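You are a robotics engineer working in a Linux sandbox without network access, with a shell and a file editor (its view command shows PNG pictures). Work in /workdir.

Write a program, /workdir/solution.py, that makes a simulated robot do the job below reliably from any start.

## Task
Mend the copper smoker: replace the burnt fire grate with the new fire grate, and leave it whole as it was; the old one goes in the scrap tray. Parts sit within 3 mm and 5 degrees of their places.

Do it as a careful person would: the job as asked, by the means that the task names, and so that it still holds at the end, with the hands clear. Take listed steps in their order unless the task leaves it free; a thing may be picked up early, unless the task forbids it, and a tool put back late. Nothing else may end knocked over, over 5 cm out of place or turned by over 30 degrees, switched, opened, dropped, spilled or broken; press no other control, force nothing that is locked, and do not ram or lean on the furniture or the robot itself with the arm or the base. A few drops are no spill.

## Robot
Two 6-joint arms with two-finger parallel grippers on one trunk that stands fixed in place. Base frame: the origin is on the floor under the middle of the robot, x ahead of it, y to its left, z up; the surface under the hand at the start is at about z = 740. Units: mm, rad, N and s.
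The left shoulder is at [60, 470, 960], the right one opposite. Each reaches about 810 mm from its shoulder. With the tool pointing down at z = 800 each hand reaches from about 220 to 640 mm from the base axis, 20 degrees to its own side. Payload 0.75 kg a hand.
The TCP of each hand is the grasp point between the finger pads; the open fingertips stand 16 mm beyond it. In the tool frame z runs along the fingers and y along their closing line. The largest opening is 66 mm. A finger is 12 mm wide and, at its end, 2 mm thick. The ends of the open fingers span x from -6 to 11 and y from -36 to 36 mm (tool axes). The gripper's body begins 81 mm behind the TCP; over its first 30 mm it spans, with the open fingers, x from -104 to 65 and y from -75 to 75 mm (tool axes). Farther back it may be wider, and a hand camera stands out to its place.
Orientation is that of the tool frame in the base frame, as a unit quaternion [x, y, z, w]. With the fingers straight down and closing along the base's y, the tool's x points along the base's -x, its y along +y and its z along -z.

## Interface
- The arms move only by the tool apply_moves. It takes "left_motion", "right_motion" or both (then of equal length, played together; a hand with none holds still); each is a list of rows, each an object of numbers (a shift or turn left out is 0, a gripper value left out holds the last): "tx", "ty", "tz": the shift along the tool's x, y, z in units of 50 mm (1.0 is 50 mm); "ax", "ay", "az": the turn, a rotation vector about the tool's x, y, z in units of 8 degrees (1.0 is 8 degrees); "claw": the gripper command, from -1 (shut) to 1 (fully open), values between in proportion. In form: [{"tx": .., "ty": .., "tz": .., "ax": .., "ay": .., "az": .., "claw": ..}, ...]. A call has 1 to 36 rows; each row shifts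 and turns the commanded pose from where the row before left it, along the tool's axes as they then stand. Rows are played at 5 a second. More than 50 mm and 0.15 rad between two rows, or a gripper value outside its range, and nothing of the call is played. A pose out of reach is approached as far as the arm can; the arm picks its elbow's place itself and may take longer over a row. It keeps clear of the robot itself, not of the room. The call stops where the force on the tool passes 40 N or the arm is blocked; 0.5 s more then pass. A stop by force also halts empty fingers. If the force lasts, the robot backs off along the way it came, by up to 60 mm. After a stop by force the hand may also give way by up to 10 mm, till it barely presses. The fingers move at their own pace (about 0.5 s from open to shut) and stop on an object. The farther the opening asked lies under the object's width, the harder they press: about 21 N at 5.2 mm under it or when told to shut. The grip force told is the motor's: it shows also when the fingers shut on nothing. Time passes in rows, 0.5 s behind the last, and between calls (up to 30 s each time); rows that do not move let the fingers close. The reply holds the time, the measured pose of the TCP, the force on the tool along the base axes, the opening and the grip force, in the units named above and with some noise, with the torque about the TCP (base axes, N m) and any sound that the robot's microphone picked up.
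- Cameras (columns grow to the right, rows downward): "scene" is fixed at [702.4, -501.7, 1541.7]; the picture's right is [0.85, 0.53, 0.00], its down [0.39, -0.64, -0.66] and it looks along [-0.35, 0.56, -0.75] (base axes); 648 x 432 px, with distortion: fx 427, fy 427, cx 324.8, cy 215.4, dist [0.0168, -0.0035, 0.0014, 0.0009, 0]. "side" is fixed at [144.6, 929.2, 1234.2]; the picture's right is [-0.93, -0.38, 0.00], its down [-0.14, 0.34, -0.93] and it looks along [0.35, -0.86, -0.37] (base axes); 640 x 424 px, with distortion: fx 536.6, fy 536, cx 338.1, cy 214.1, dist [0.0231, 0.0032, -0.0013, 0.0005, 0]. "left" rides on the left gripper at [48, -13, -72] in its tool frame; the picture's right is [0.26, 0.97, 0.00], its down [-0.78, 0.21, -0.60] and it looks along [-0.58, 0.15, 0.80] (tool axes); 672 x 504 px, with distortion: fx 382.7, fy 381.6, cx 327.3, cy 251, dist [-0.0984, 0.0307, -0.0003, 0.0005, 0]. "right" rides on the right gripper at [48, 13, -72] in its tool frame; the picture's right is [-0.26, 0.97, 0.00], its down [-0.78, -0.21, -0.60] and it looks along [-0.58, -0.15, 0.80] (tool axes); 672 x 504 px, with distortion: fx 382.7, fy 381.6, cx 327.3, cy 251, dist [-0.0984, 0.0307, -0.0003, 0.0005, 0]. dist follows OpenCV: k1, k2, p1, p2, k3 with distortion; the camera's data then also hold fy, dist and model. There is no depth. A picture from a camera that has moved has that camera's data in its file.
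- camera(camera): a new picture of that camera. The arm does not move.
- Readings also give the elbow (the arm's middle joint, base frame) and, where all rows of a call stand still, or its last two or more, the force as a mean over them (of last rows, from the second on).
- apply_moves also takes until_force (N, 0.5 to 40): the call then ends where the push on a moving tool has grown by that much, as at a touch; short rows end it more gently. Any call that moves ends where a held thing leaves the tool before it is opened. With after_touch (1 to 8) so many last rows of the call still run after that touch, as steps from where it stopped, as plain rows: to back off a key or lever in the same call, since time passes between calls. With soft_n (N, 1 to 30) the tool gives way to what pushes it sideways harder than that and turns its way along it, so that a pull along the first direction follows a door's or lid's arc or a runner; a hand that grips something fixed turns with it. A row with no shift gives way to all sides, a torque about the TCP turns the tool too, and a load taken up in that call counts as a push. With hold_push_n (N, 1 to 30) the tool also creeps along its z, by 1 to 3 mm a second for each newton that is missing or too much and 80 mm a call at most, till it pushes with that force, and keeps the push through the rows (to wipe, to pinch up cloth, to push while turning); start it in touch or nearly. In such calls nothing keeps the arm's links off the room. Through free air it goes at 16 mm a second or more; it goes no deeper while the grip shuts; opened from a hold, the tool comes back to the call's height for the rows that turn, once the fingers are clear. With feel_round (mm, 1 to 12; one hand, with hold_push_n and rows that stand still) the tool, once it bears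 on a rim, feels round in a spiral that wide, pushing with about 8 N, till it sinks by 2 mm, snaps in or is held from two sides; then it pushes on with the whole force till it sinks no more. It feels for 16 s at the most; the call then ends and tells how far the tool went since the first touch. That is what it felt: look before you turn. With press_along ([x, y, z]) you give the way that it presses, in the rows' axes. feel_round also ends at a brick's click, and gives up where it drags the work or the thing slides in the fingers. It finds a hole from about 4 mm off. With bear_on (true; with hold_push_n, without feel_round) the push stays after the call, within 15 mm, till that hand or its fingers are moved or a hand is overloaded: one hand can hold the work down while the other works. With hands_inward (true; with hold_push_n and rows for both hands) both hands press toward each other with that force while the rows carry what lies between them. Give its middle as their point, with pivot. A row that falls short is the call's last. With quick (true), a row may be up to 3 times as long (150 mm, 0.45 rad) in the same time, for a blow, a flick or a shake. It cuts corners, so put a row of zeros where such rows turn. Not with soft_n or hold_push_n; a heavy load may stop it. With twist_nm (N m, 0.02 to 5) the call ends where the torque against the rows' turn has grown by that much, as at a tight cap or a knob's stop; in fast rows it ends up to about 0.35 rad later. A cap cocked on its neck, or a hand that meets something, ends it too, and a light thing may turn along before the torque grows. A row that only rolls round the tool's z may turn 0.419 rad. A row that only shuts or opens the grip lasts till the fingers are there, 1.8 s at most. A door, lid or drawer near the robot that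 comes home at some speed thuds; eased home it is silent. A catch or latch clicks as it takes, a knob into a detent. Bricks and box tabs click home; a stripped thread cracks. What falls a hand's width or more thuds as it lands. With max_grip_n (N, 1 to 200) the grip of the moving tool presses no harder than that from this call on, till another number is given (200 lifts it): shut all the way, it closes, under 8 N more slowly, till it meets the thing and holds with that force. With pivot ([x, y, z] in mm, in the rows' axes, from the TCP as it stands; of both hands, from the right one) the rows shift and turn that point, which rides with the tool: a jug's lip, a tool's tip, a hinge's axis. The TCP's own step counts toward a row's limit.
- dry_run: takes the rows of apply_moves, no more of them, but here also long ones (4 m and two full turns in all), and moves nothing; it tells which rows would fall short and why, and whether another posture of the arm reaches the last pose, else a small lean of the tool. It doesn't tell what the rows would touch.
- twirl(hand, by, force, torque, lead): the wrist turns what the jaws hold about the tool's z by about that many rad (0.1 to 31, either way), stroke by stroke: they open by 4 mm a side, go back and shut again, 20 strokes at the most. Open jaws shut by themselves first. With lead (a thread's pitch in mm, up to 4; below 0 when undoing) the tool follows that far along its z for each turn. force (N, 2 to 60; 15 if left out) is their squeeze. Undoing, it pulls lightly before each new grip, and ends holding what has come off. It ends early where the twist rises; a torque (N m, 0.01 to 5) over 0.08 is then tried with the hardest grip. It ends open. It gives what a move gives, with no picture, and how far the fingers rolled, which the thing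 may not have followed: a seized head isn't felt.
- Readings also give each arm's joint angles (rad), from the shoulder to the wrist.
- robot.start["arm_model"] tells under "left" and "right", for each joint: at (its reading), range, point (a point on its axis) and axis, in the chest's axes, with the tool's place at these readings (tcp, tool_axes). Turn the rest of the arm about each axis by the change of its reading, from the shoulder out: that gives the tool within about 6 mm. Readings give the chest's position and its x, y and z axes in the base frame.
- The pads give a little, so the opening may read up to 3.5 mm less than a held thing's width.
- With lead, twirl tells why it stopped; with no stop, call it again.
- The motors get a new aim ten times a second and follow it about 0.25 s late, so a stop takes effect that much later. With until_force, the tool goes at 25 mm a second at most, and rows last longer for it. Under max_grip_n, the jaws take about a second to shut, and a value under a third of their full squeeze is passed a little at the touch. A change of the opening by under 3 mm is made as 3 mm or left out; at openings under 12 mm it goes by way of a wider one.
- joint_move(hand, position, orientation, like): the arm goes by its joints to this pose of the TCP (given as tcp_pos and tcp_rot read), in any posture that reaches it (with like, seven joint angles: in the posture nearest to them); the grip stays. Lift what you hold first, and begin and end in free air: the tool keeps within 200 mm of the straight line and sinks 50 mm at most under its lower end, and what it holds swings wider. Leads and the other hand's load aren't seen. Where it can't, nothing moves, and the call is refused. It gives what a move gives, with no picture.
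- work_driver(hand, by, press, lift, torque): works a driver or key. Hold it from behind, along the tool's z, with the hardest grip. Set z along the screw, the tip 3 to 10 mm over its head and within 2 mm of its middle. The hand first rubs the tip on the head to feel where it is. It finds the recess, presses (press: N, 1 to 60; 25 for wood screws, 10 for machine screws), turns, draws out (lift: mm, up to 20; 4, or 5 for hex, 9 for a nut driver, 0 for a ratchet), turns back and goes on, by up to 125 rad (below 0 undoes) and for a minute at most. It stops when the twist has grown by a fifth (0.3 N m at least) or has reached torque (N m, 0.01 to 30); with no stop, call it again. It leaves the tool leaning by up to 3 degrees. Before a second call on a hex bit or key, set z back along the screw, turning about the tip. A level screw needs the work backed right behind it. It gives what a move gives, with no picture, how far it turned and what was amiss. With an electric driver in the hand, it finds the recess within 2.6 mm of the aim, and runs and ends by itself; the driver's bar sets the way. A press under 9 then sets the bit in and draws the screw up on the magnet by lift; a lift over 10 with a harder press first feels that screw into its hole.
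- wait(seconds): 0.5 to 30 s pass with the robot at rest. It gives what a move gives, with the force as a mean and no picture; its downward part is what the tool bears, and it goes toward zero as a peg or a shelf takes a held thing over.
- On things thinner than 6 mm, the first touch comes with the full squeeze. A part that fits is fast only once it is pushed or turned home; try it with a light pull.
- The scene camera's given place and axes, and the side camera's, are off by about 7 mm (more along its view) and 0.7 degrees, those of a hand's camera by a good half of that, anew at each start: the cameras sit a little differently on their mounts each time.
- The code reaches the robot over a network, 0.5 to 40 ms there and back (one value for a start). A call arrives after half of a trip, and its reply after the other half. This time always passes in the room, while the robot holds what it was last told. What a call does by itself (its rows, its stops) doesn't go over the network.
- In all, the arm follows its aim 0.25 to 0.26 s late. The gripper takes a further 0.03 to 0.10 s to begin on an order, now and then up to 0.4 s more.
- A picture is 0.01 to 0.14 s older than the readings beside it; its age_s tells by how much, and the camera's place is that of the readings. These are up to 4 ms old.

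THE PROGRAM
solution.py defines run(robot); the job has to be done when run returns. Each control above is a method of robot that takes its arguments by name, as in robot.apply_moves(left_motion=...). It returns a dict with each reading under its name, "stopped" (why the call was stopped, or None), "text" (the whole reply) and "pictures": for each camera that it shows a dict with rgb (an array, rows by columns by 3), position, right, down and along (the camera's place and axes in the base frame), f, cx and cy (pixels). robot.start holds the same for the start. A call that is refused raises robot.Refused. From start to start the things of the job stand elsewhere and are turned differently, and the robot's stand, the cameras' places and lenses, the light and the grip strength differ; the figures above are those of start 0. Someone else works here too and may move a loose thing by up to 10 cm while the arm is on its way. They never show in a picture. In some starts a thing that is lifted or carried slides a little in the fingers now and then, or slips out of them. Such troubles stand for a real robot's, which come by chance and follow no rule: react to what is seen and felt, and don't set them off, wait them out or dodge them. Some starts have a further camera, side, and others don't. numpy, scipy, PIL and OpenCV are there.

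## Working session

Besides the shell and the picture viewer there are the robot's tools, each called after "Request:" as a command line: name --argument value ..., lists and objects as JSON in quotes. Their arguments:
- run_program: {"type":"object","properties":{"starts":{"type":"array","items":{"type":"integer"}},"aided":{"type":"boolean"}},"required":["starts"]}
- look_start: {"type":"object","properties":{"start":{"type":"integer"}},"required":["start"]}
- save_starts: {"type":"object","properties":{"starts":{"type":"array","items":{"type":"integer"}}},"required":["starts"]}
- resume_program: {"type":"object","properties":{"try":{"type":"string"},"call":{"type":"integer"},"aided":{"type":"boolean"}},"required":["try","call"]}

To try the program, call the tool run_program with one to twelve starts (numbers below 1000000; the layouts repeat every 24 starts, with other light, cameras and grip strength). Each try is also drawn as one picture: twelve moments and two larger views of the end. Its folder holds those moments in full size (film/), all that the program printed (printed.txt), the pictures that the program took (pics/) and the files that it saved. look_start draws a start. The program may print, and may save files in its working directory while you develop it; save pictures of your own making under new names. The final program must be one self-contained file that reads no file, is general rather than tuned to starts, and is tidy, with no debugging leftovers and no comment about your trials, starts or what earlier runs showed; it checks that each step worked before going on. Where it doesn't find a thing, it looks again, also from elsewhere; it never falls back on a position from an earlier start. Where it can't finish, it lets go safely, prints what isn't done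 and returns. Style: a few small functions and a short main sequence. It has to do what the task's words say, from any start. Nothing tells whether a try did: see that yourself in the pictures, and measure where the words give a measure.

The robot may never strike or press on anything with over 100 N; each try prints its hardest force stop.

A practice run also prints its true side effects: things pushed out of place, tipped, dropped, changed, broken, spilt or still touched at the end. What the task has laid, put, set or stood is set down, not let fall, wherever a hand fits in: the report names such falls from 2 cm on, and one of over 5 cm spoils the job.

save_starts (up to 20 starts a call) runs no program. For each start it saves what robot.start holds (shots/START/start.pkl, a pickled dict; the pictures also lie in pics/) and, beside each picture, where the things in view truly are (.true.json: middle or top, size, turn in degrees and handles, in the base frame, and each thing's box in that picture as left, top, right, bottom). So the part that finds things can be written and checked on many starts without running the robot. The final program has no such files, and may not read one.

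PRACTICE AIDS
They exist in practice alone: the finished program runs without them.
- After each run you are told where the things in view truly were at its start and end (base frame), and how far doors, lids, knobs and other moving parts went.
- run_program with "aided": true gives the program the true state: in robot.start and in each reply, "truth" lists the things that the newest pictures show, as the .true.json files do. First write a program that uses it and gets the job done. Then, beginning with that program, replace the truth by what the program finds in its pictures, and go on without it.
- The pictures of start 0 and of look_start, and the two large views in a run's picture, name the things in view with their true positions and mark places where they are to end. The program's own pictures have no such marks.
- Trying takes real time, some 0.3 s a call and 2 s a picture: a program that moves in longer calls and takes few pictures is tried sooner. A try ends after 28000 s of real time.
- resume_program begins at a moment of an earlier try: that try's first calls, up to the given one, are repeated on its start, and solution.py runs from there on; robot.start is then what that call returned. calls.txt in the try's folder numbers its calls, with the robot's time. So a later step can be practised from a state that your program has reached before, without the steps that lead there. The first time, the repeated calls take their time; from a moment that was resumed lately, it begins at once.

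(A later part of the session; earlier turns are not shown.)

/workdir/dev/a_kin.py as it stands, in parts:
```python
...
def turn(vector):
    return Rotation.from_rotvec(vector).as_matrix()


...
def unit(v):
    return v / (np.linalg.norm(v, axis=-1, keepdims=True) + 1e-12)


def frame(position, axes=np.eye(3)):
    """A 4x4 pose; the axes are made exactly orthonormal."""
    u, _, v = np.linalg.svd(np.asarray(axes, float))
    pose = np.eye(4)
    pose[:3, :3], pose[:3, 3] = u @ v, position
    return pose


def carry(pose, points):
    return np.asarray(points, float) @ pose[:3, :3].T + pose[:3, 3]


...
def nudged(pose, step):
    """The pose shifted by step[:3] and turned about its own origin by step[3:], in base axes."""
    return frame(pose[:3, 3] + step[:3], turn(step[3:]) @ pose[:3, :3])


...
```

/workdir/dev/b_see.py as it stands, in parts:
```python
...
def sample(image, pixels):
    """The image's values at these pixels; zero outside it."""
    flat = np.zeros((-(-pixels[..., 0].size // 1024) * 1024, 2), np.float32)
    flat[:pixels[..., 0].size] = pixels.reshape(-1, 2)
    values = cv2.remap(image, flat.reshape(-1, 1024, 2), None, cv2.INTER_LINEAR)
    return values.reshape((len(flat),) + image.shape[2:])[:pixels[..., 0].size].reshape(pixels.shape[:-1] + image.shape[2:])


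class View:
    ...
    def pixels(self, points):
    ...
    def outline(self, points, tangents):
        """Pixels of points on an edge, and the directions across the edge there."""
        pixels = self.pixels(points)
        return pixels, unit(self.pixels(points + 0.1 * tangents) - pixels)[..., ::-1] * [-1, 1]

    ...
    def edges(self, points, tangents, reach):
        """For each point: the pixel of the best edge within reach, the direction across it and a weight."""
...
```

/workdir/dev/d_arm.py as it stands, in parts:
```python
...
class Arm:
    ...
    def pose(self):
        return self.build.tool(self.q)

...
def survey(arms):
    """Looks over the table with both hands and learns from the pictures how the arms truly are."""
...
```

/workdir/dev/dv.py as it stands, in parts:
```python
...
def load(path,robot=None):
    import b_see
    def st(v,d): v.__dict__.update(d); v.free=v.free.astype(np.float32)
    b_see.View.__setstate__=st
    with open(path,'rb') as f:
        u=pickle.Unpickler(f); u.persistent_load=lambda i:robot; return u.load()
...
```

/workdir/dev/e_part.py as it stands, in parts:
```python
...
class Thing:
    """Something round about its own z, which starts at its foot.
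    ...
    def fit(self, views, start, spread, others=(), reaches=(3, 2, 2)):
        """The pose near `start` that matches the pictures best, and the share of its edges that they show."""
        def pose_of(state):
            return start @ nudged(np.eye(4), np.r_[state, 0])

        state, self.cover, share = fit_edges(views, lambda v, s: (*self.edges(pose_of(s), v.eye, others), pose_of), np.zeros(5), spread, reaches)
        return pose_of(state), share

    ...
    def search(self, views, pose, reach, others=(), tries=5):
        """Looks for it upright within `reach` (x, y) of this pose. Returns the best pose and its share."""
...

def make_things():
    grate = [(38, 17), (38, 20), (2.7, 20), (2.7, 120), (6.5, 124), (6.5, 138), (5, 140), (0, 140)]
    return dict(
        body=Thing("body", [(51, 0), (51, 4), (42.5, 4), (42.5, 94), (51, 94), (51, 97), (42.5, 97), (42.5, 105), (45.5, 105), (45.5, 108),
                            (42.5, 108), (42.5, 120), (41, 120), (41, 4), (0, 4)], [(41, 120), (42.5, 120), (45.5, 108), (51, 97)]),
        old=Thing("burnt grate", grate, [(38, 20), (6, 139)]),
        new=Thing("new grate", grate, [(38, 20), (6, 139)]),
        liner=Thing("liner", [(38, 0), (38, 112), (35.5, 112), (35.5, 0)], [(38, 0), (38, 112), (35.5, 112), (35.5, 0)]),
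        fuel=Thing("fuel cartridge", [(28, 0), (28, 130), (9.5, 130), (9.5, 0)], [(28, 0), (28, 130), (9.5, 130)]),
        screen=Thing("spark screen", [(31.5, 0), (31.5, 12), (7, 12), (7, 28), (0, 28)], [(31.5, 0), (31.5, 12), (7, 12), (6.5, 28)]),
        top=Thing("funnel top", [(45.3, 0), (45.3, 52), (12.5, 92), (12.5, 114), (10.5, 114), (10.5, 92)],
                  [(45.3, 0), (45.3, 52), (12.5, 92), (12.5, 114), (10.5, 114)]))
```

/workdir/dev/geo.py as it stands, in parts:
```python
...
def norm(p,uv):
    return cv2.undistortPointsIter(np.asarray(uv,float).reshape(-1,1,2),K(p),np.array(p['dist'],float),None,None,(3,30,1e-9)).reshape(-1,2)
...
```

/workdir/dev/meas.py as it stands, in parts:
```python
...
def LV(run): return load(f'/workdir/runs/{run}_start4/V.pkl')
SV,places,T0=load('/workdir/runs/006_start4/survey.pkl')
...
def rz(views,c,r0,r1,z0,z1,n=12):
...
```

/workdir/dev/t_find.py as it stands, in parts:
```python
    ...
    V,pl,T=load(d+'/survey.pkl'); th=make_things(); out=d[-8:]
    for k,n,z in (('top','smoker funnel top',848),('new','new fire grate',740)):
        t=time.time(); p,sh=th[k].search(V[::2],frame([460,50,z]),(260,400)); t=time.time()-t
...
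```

View /workdir/v/m1.png

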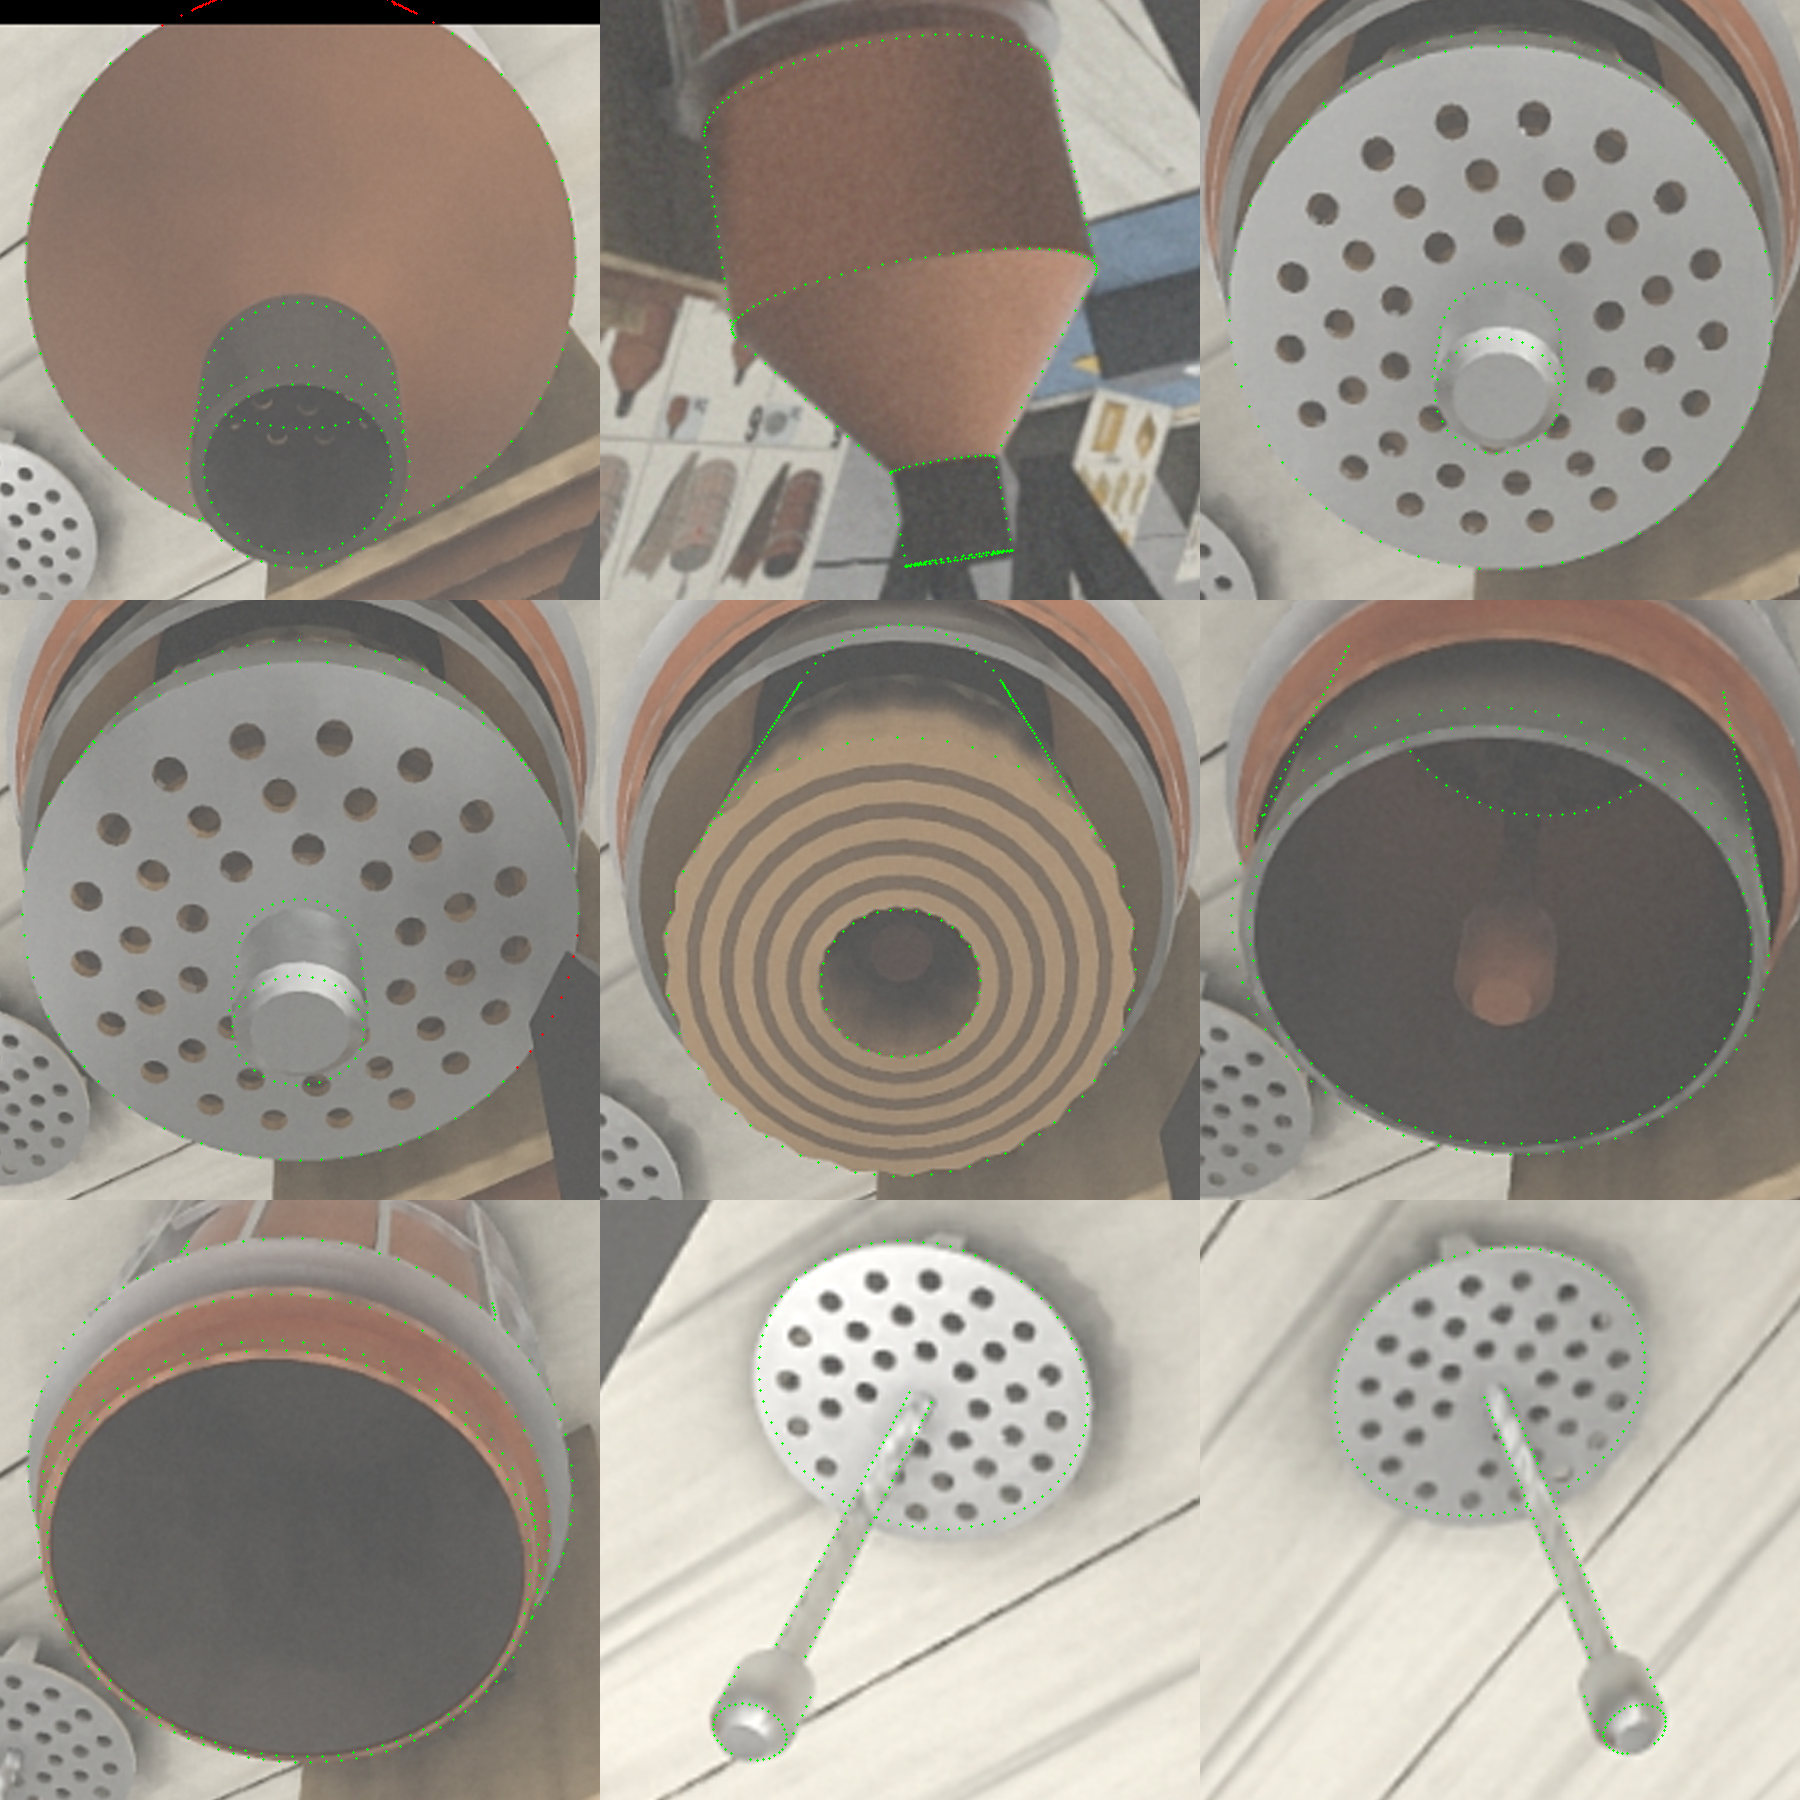

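```bash
cd /workdir/dev; cat > t_dims.py <<'E'
from meas import *
from scipy.optimize import least_squares
import glob
V6,V7,V8,V10,V11=[LV(r) for r in('006','007','008','010','011')]
def refine(name,fac,p0,free,sets,iters=5):
    """fac(p)->Thing; sets: list of (views, pose guess, others)"""
    p=np.array(p0,float); poses=[]
    for vs,g,o in sets:
        th=fac(p); poses.append(th.search(vs,frame(g),(5,5),o)[0])
    for it in range(iters):
        th=fac(p); obs=[]
        for k,(vs,g,o) in enumerate(sets):
            for v in vs:
                pts,tn=th.edges(poses[k],v.eye,o,2.0)
                if not len(pts): continue
                f,ac,w=v.edges(carry(poses[k],pts),tn@poses[k][:3,:3].T,2 if it else 3)
                r=np.hypot(pts[:,0],pts[:,1]); rz=np.c_[r,pts[:,2]]
                # sensitivity of each point to the parameters
                d=np.linalg.norm(rz[:,None]-th.rings,axis=2); ring=np.where(d.min(1)<1e-6,d.argmin(1),-1)
                S=np.zeros((len(pts),2,len(free)))
                for j,fi in enumerate(free):
                    q=p.copy(); q[fi]+=1; t2=fac(q)
                    S[ring>=0,:,j]=(t2.rings-th.rings)[ring[ring>=0]]
                    for i in np.flatnonzero(ring<0):
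                        for m in range(len(th.outline)-1):
                            a,b=th.outline[m],th.outline[m+1]
                            if b[1]-a[1]>8:
                                u=(rz[i,1]-a[1])/(b[1]-a[1])
                                if 0<u<1 and abs(a[0]+u*(b[0]-a[0])-rz[i,0])<1e-6: S[i,:,j]=(t2.outline-th.outline)[m]*(1-u)+(t2.outline-th.outline)[m+1]*u
                obs.append((k,v,pts,S,f,ac,w,ring))
        def res(x,det=False):
            out=[]
            for k,v,pts,S,f,ac,w,ring in obs:
                d=S@x[:len(free)]; P=pts+np.c_[unit(pts[:,:2])*d[:,:1],d[:,1]]
                e=((f-v.pixels(carry(poses[k]@nudged(np.eye(4),np.r_[x[len(free)+5*k:][:5]*[1,1,1,.01,.01],0]),P)))*ac).sum(1)
                out.append(e*np.sqrt(w))
            return np.r_[np.concatenate(out),x[:len(free)]*.5,x[len(free):]*.1]
        x=least_squares(res,np.zeros(len(free)+5*len(sets)),loss='cauchy',f_scale=.6,max_nfev=6).x
        p[free]+=x[:len(free)]
        for k in range(len(sets)): poses[k]=poses[k]@nudged(np.eye(4),np.r_[x[len(free)+5*k:][:5]*[1,1,1,.01,.01],0])
    th=fac(p)
    print(name,p.round(2),'\n   ',[(q[:3,3].round(1).tolist(),np.degrees(q[:2,2]).round(2).tolist(),round(th.fit(s[0],q,[.01]*3+[1e-4]*2,s[2],(2,))[1],2).item()) for q,s in zip(poses,sets)])
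    rs=np.concatenate([o[7] for o in obs]); ws=np.concatenate([o[6] for o in obs]); fr=np.concatenate([sample(o[1].free,o[4]) for o in obs])
    print('    weight per ring',[round(ws[(rs==i)&(fr>.9)].mean(),2).item() for i in range(-1,len(th.rings))],flush=True)
    return th,poses
SS=[load(f'runs/013_start{n}/survey.pkl') for n in (2,13,15)]
def ssets(n,z,k):
    out=[]
    for V,pl,T in SS:
        p,_=make_things()[k].search(V[::2],frame([*T[n]['centre'][:2],z]),(12,12),tries=1); out.append((V[1::2],p[:3,3],()))
    return out
th=make_things(); th['body'].pose=frame([374,157.6,740]); th['liner'].pose=frame([374,157.6,764]); B=[th['body']]; BL=[th['body'],th['liner']]
which=sys.argv[1]
if which=='a':
    refine('top',lambda p:Thing('',[(p[0],p[5]),(p[0],p[1]),(p[2],p[3]),(p[2],114),(p[4],114),(p[4],p[3])],[(p[0],p[5]),(p[0],p[1]),(p[2],p[3]),(p[2],114),(p[4],114)]),[45.3,52,12.5,91,10.5,0],[0,1,2,3,4,5],[(V6[:4],[380,158,847],())]+ssets('smoker funnel top',848,'top'))
    refine('screen',lambda p:Thing('',[(p[0],p[6]),(p[0],p[1]),(p[2],p[1]),(p[2],p[3]),(p[4],28),(0,28)],[(p[0],p[6]),(p[0],p[1]),(p[2],p[1]),(p[2],p[3]),(p[4],28)]),[31.3,12,6.8,26,5.2,28,0],[0,1,2,3,4,6],[(V7[7:10]+V7[12:],[374,158,884],BL),([V8[4],V8[5],V8[15],V8[18],V8[19],V11[1],V11[2]],[428,325,740],())])
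    refine('body',lambda p:Thing('',[(51,0),(51,4),(42.5,4),(42.5,p[5]-3),(p[4],p[5]-3),(p[4],p[5]),(p[1],p[5]),(p[1],p[3]-3),(p[2],p[3]-3),(p[2],p[3]),(p[1],p[3]),(p[1],120),(p[0],120),(p[0],4),(0,4)],[(p[0],120),(p[1],120),(p[2],p[3]),(p[4],p[5]),(p[1],p[3])]),[41,42.5,45.5,108,51,97],[0,1,2,3,4,5],[([v for v in V11 if v.tag=='body'],[370.5,158.6,739],())])
else:
    refine('grate',lambda p:Thing('',[(p[0],p[1]-2),(p[0],p[1]),(p[2],p[1]),(p[2],p[3]-4),(p[4],p[3]),(p[4],p[5]),(p[6],140),(0,140)],[(p[0],p[1]),(p[4],p[3]),(p[4],p[5]),(p[6],140)]),[39,20,2.7,124,6.7,137,4.5],[0,1,2,3,4,5,6],[(SV[1::2]+V7[7:9]+V8[15:18],[430,-1,739],())]+ssets('new fire grate',740,'new'))
    R=[11.6,13.3,15.8,17.5,20,21.7,24.2,25.9]
    refine('fuel',lambda p:Thing('',[(p[0],0),(p[0],130),(p[1],130),(p[1],0)],[(p[0],0),(p[0],130),(p[1],130)]+[(r,130) for r in p[2:]]),[27.7,9.5,11.5,13.2,15.6,17.3,19.7,21.4,23.8,25.5],list(range(10)),[([v for v in V8 if v.tag=='cart'],[374,158,764],BL)])
    refine('liner',lambda p:Thing('',[(p[0],0),(p[0],112),(p[1],112),(p[1],0)],[(p[0],0),(p[0],112),(p[1],112),(p[1],0)]),[37.8,36.3],[0,1],[([v for v in V8 if v.tag=='liner'],[374,158,764],B),([V11[1],V11[14]],[361,428,740],())])
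E
sed -i 's/^from meas import \*/import sys\nfrom meas import */' t_dims.py; export OMP_NUM_THREADS=1; (python3 t_dims.py a > /tmp/a.txt 2>&1 & python3 t_dims.py b > /tmp/b.txt 2>&1; wait); grep -v -i warn /tmp/a.txt /tmp/b.txt | cut -c1-400
```

```text
/tmp/a.txt:top [45.33 49.95 12.45 89.55 10.33 -4.75] 
/tmp/a.txt:    [([380.3, 157.5, 848.2], [-0.14, 0.1], 0.66), ([335.5, 147.8, 848.2], [-0.28, -0.12], 0.77), ([340.5, 227.6, 847.8], [0.09, -0.18], 0.74), ([393.7, 50.6, 848.0], [-0.16, 0.02], 0.74)]
/tmp/a.txt:    weight per ring [0.93, 0.91, 0.86, 0.97, 0.65, 0.84]
/tmp/a.txt:screen [31.89 12.04  6.88 25.62  4.95 28.    0.65] 
/tmp/a.txt:    [([374.4, 158.4, 884.0], [0.2, -0.25], 0.67), ([428.8, 325.0, 739.2], [-0.12, -0.23], 0.71)]
/tmp/a.txt:    weight per ring [0.88, 0.72, 0.89, 0.65, 0.73, 0.84]
/tmp/a.txt:body [ 40.29  42.16  45.91 107.36  50.86  95.67] 
/tmp/a.txt:    [([370.2, 159.0, 739.8], [0.1, -0.21], 0.7)]
/tmp/a.txt:    weight per ring [0.9, 0.95, 0.79, 0.92, 0.8, 0.63]
/tmp/b.txt:grate [ 39.21  19.12   2.9  123.68   6.79 135.59   3.85] 
/tmp/b.txt:    [([431.2, -1.9, 740.8], [-0.07, 0.17], 0.74), ([580.7, 212.1, 740.3], [-0.1, -0.0], 0.75), ([362.1, -8.2, 740.0], [-0.05, -0.05], 0.81), ([534.6, -163.9, 739.9], [-0.26, -0.06], 0.76)]
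/tmp/b.txt:    weight per ring [0.9, 0.84, 0.82, 0.76, 0.87]
/tmp/b.txt:fuel [27.99  9.66 11.82 13.53 15.79 17.49 19.76 21.45 23.72 25.43] 
/tmp/b.txt:    [([374.1, 158.0, 763.9], [0.06, 0.1], 0.7)]
/tmp/b.txt:    weight per ring [0.64, 0.45, 0.8, 0.99, 0.92, 0.88, 0.81, 0.79, 0.79, 0.77, 0.85, 0.88]
/tmp/b.txt:liner [37.72 36.01] 
/tmp/b.txt:    [([373.4, 157.4, 762.9], [0.84, -0.29], 0.63), ([361.2, 429.0, 740.6], [-0.15, 0.71], 0.59)]
/tmp/b.txt:    weight per ring [0.92, 0.5, 0.71, 0.78, 0.76]
```

```bash
cd /workdir
cd dev; python3 - <<'E'
s=open('e_part.py').read()
a=s.index('def make_things')
s=s[:a]+'''def make_things():
    grate = [(39.1, 17.5), (39.1, 19.5), (2.9, 19.5), (2.9, 120), (6.8, 124), (6.8, 135.6), (3.9, 140), (0, 140)]
    return dict(
        body=Thing("body", [(51, 0), (51, 4), (42.2, 4), (42.2, 93), (51, 93), (51, 95.7), (42.2, 95.7), (42.2, 103), (45.9, 103), (45.9, 107.5),
                            (42.2, 107.5), (42.2, 120), (40.3, 120), (40.3, 4), (0, 4)], [(40.3, 120), (42.2, 120), (45.9, 107.5), (51, 95.7)]),
        old=Thing("burnt grate", grate, [(39.1, 19.5), (6.8, 124), (6.8, 135.6), (3.9, 140)]),
        new=Thing("new grate", grate, [(39.1, 19.5), (6.8, 124), (6.8, 135.6), (3.9, 140)]),
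        liner=Thing("liner", [(37.8, 0), (37.8, 112), (36, 112), (36, 0)], [(37.8, 0), (37.8, 112), (36, 112), (36, 0)]),
        fuel=Thing("fuel cartridge", [(27.8, 0), (27.8, 130), (9.7, 130), (9.7, 0)],
                   [(27.8, 0)] + [(r, 130) for r in (27.8, 25.4, 23.7, 13.5, 11.8, 9.7)]),
        screen=Thing("spark screen", [(31.9, 0), (31.9, 12), (6.9, 12), (6.9, 25.6), (5, 28), (0, 28)],
                     [(31.9, 0), (31.9, 12), (6.9, 12), (6.9, 25.6), (5, 28)]),
        top=Thing("funnel top", [(45.3, 0), (45.3, 50), (12.5, 89.6), (12.5, 114), (10.3, 114), (10.3, 89.6)],
                  [(45.3, 0), (45.3, 50), (12.5, 89.6), (12.5, 114), (10.3, 114)]))
'''
open('e_part.py','w').write(s)
E
cat > f_table.py <<'E'
from e_part import *


# ---------------------------------------------------------------- the table

CELL = 4
CELLS = np.stack(np.meshgrid(np.arange(100, 860, CELL), np.arange(-700, 800, CELL), indexing="ij"), -1)


def from_above(view, height):
    """The picture laid on the level plane at this height, and which of its cells it shows."""
    points = np.concatenate([CELLS, np.full(CELLS.shape[:2] + (1,), height)], -1)
    pixels, rays = view.pixels(points), unit(points - view.eye)
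    seen = (sample(view.free, pixels) > 0.99) & (rays @ view.pose[:3, 2] > 0.6) & (rays[..., 2] < -0.45)
    return sample(cv2.GaussianBlur(view.rgb, (0, 0), 1.5), pixels), seen


def bare_table(views):
    """For each cell, how far it is to the nearest one that is not bare table."""
    votes, count = np.zeros(CELLS.shape[:2]), np.zeros(CELLS.shape[:2])
    for view in views:
        colour, seen = from_above(view, TABLE)
        shade = np.log(cv2.medianBlur(colour, 5) + 5.0)
        usual = shade[seen & (shade[..., 1] >= np.median(shade[seen][:, 1]))]
        shade -= np.median(usual, axis=0)
        votes += seen & (np.ptp(shade, axis=2) < 0.1) & (np.abs(shade[..., 1]) < 0.3)
        count += seen
    return cv2.distanceTransform(np.uint8(votes > 0.3 * count), cv2.DIST_L2, 5) * CELL


def find_tray(views):
    """The middle of the red tray's floor, its turn, and how much of it was seen to be red."""
    votes, count = np.zeros(CELLS.shape[:2], np.float32), np.zeros(CELLS.shape[:2], np.float32)
    for view in views:
        colour, seen = from_above(view, TABLE + 25)
        red, green, blue = np.moveaxis(colour.astype(float), -1, 0)
        votes += seen * np.where((red > 1.25 * green + 3) & (green - blue < 0.2 * (red - green)), 1, -1)
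        count += seen
    votes /= np.maximum(count, 1)
    square = np.stack(np.meshgrid(*[np.arange(-30, 31) * CELL] * 2, indexing="ij"), -1)
    best = (-np.inf,)
    for angle in np.radians(np.arange(0, 180, 5)):
        inside = np.float32((np.abs(square @ turn(UP * angle)[:2, :2]) < [95, 65]).all(-1))
        score = cv2.GaussianBlur(cv2.filter2D(votes, -1, inside / inside.sum()), (0, 0), 1)
        best = max(best, (score.max(), angle, *CELLS.reshape(-1, 2)[score.argmax()]))
    return frame([*best[2:], TABLE + 4], turn(UP * best[1])), best[0]
E
cat > t_tab.py <<'E'
import sys,time,glob
from f_table import *
from dv import *
ims=[]
for d in sorted(glob.glob('runs/013_start*')):
    V,pl,T=load(d+'/survey.pkl'); t=time.time(); b=bare_table(V); t1=time.time(); p,s=find_tray(V)
    print(d[-8:],(p[:2,3]-T['scrap tray']['centre'][:2]).round(),round((np.degrees(np.arctan2(p[1,0],p[0,0]))+90-T['scrap tray']['yaw']+90)%180-90),round(s,2),round(t1-t,1),round(time.time()-t1,1))
    A=[from_above(v,TABLE) for v in V]; im=np.ma.median(np.ma.array([a[0] for a in A],mask=[np.repeat(~a[1][...,None],3,2) for a in A]),axis=0).filled(0).astype(np.uint8)[...,::-1].copy()
    im[b>0,1]=np.minimum(im[b>0,1].astype(int)+30,255); im[b>60,0]//=2
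    for q in pl[pl[:,2]>752]: cv2.circle(im,(int((q[1]+700)/4),int((q[0]-100)/4)),1,(255,0,int(np.clip(q[2]-750,0,255))),-1)
    ims.append(cv2.resize(im[::-1,::-1],None,fx=1.6,fy=1.6))
cv2.imwrite('/workdir/v/m1.png',np.vstack([np.hstack(ims[i:i+3]) for i in range(0,12,3)]))
E
OMP_NUM_THREADS=2 python3 t_tab.py
```

```text
3_start0 [0. 2.] 1 0.9 0.5 0.4
3_start1 [0. 1.] -1 0.95 0.5 0.3
_start10 [ 1. -3.] 0 0.9 0.4 0.3
_start13 [ 7. -3.] 1 0.93 0.4 0.4
_start15 [6. 5.] 3 0.92 0.4 0.3
_start17 [ 1. -5.] -1 0.9 0.4 0.3
_start18 [ 1. -1.] -1 0.91 0.4 0.4
3_start2 [8. 4.] 2 0.93 0.4 0.3
_start22 [3. 1.] 1 0.94 0.4 0.3
_start23 [10.  2.] 0 0.9 0.4 0.3
3_start5 [ 2. -6.] -2 0.91 0.4 0.3
3_start9 [ 5. -5.] 0 0.91 0.4 0.4
```

View /workdir/v/m1.png

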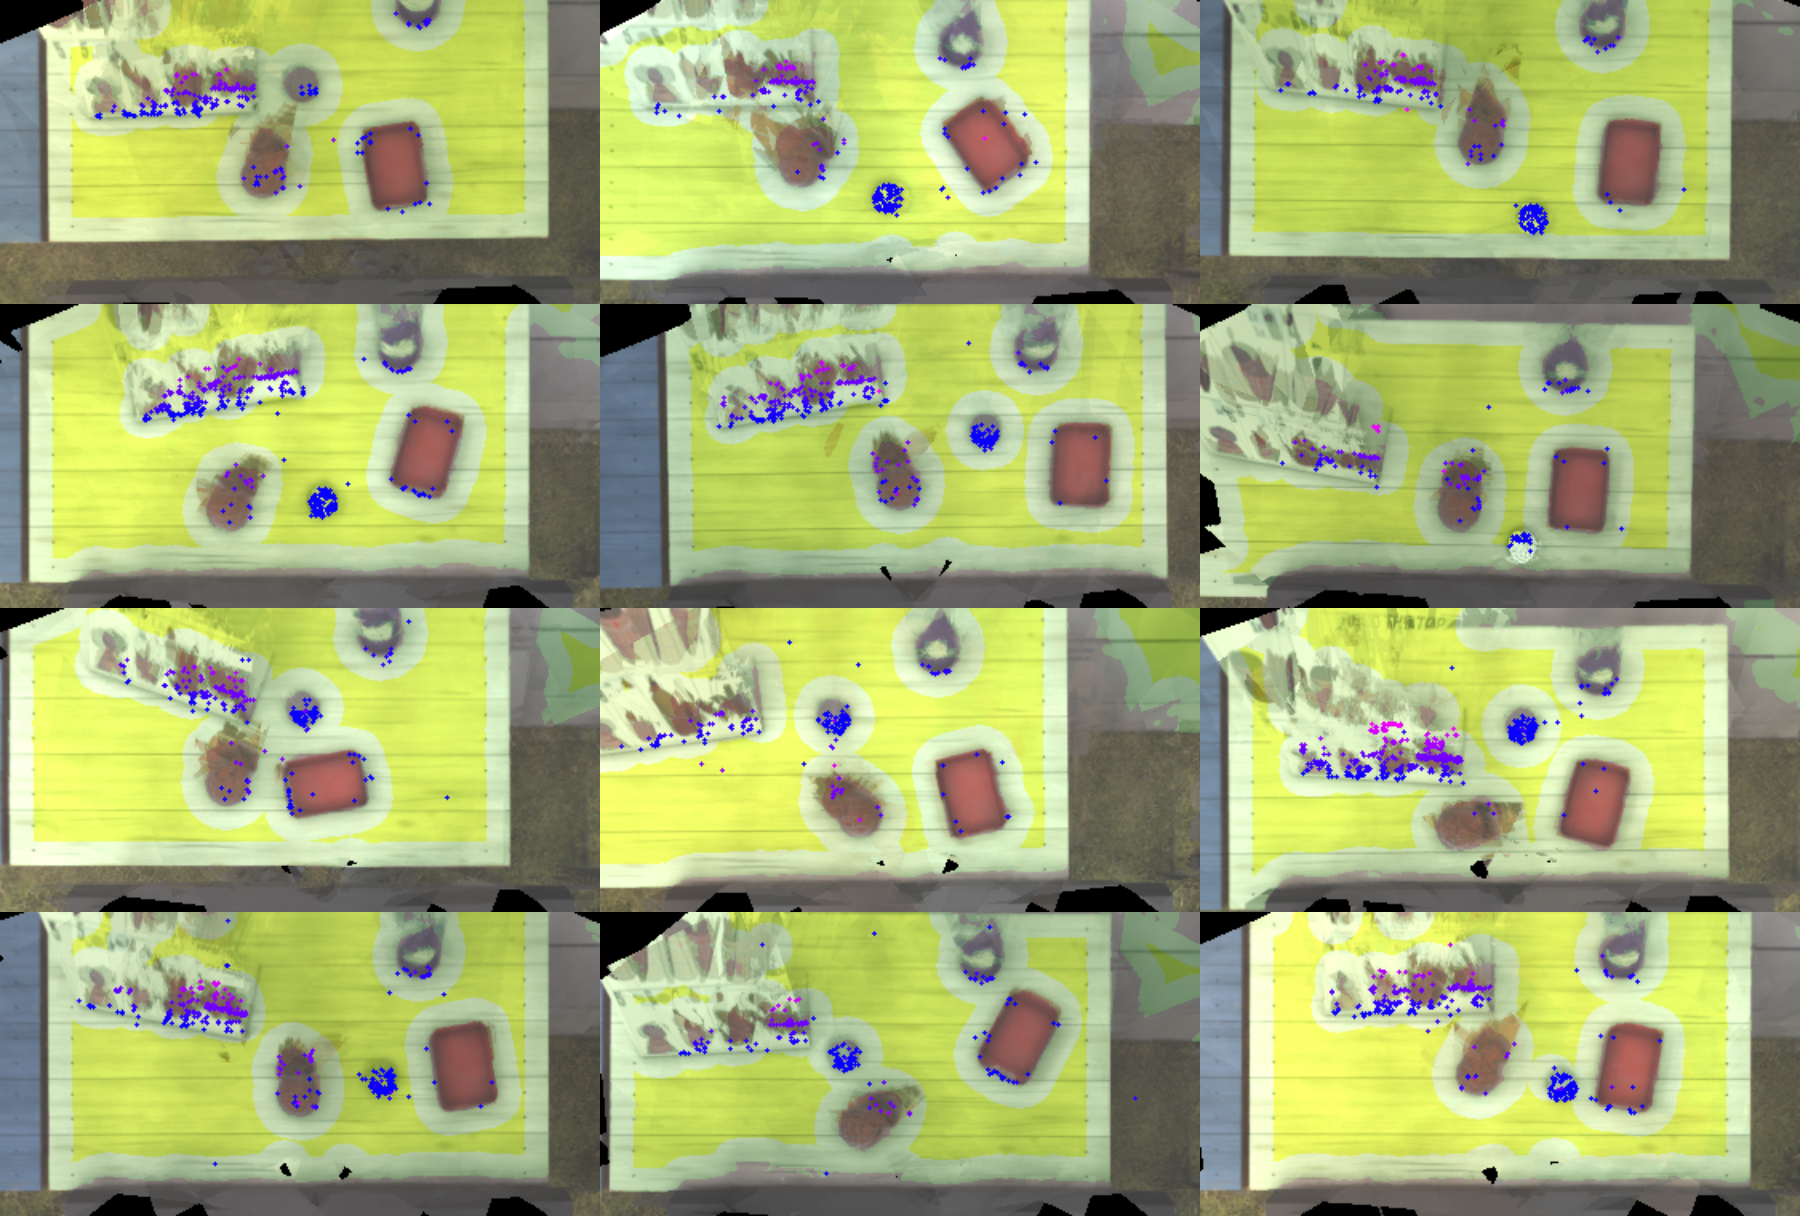

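```bash
cd /workdir; ls; ls dev runs; wc -l dev/*.py; cat solution.py
```

```text
dev
mont.py
pics
runs
shots
solution.py
start0
summ.py
v
dev:
__pycache__
a_kin.py
b_see.py
ba.py
c_cal.py
d_arm.py
dv.py
e_part.py
f_table.py
fing0.py
fing1.py
fing2.py
fing3.py
geo.py
hy.py
hy2.py
kin.py
kin2.py
meas.py
mock.py
runs
t_cal.py
t_dims.py
t_find.py
t_tab.py
x.py

runs:
003_start4
004_start0
004_start4
005_start4
006_start4
007_start4
008_start4
009_start4
010_start4
011_start4
013_start0
013_start1
013_start10
013_start13
013_start15
013_start17
013_start18
013_start2
013_start22
013_start23
013_start5
013_start9
   87 dev/a_kin.py
  144 dev/b_see.py
   83 dev/ba.py
  137 dev/c_cal.py
  198 dev/d_arm.py
   40 dev/dv.py
  112 dev/e_part.py
   46 dev/f_table.py
   18 dev/fing0.py
   25 dev/fing1.py
   72 dev/fing2.py
   58 dev/fing3.py
   31 dev/geo.py
   11 dev/hy.py
    9 dev/hy2.py
   52 dev/kin.py
   25 dev/kin2.py
   53 dev/meas.py
   15 dev/mock.py
   43 dev/t_cal.py
   63 dev/t_dims.py
   11 dev/t_find.py
   12 dev/t_tab.py
   49 dev/x.py
 1394 total
import sys; sys.path.insert(0,'/workdir/dev')
from d_arm import *
from dv import *
from t_cal import show
def run(robot):
    robot=Proxy(robot)
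    L,R=arms=Arm(robot,'left'),Arm(robot,'right')
    views,places=survey(arms)
    for a in arms: print(show(a.build)); print(np.degrees(a.friction.state).T)
    dump((views,places,robot.truth),'survey.pkl'); dump(LOG,'LOG.pkl')
    checkpoint(robot,arms)
```

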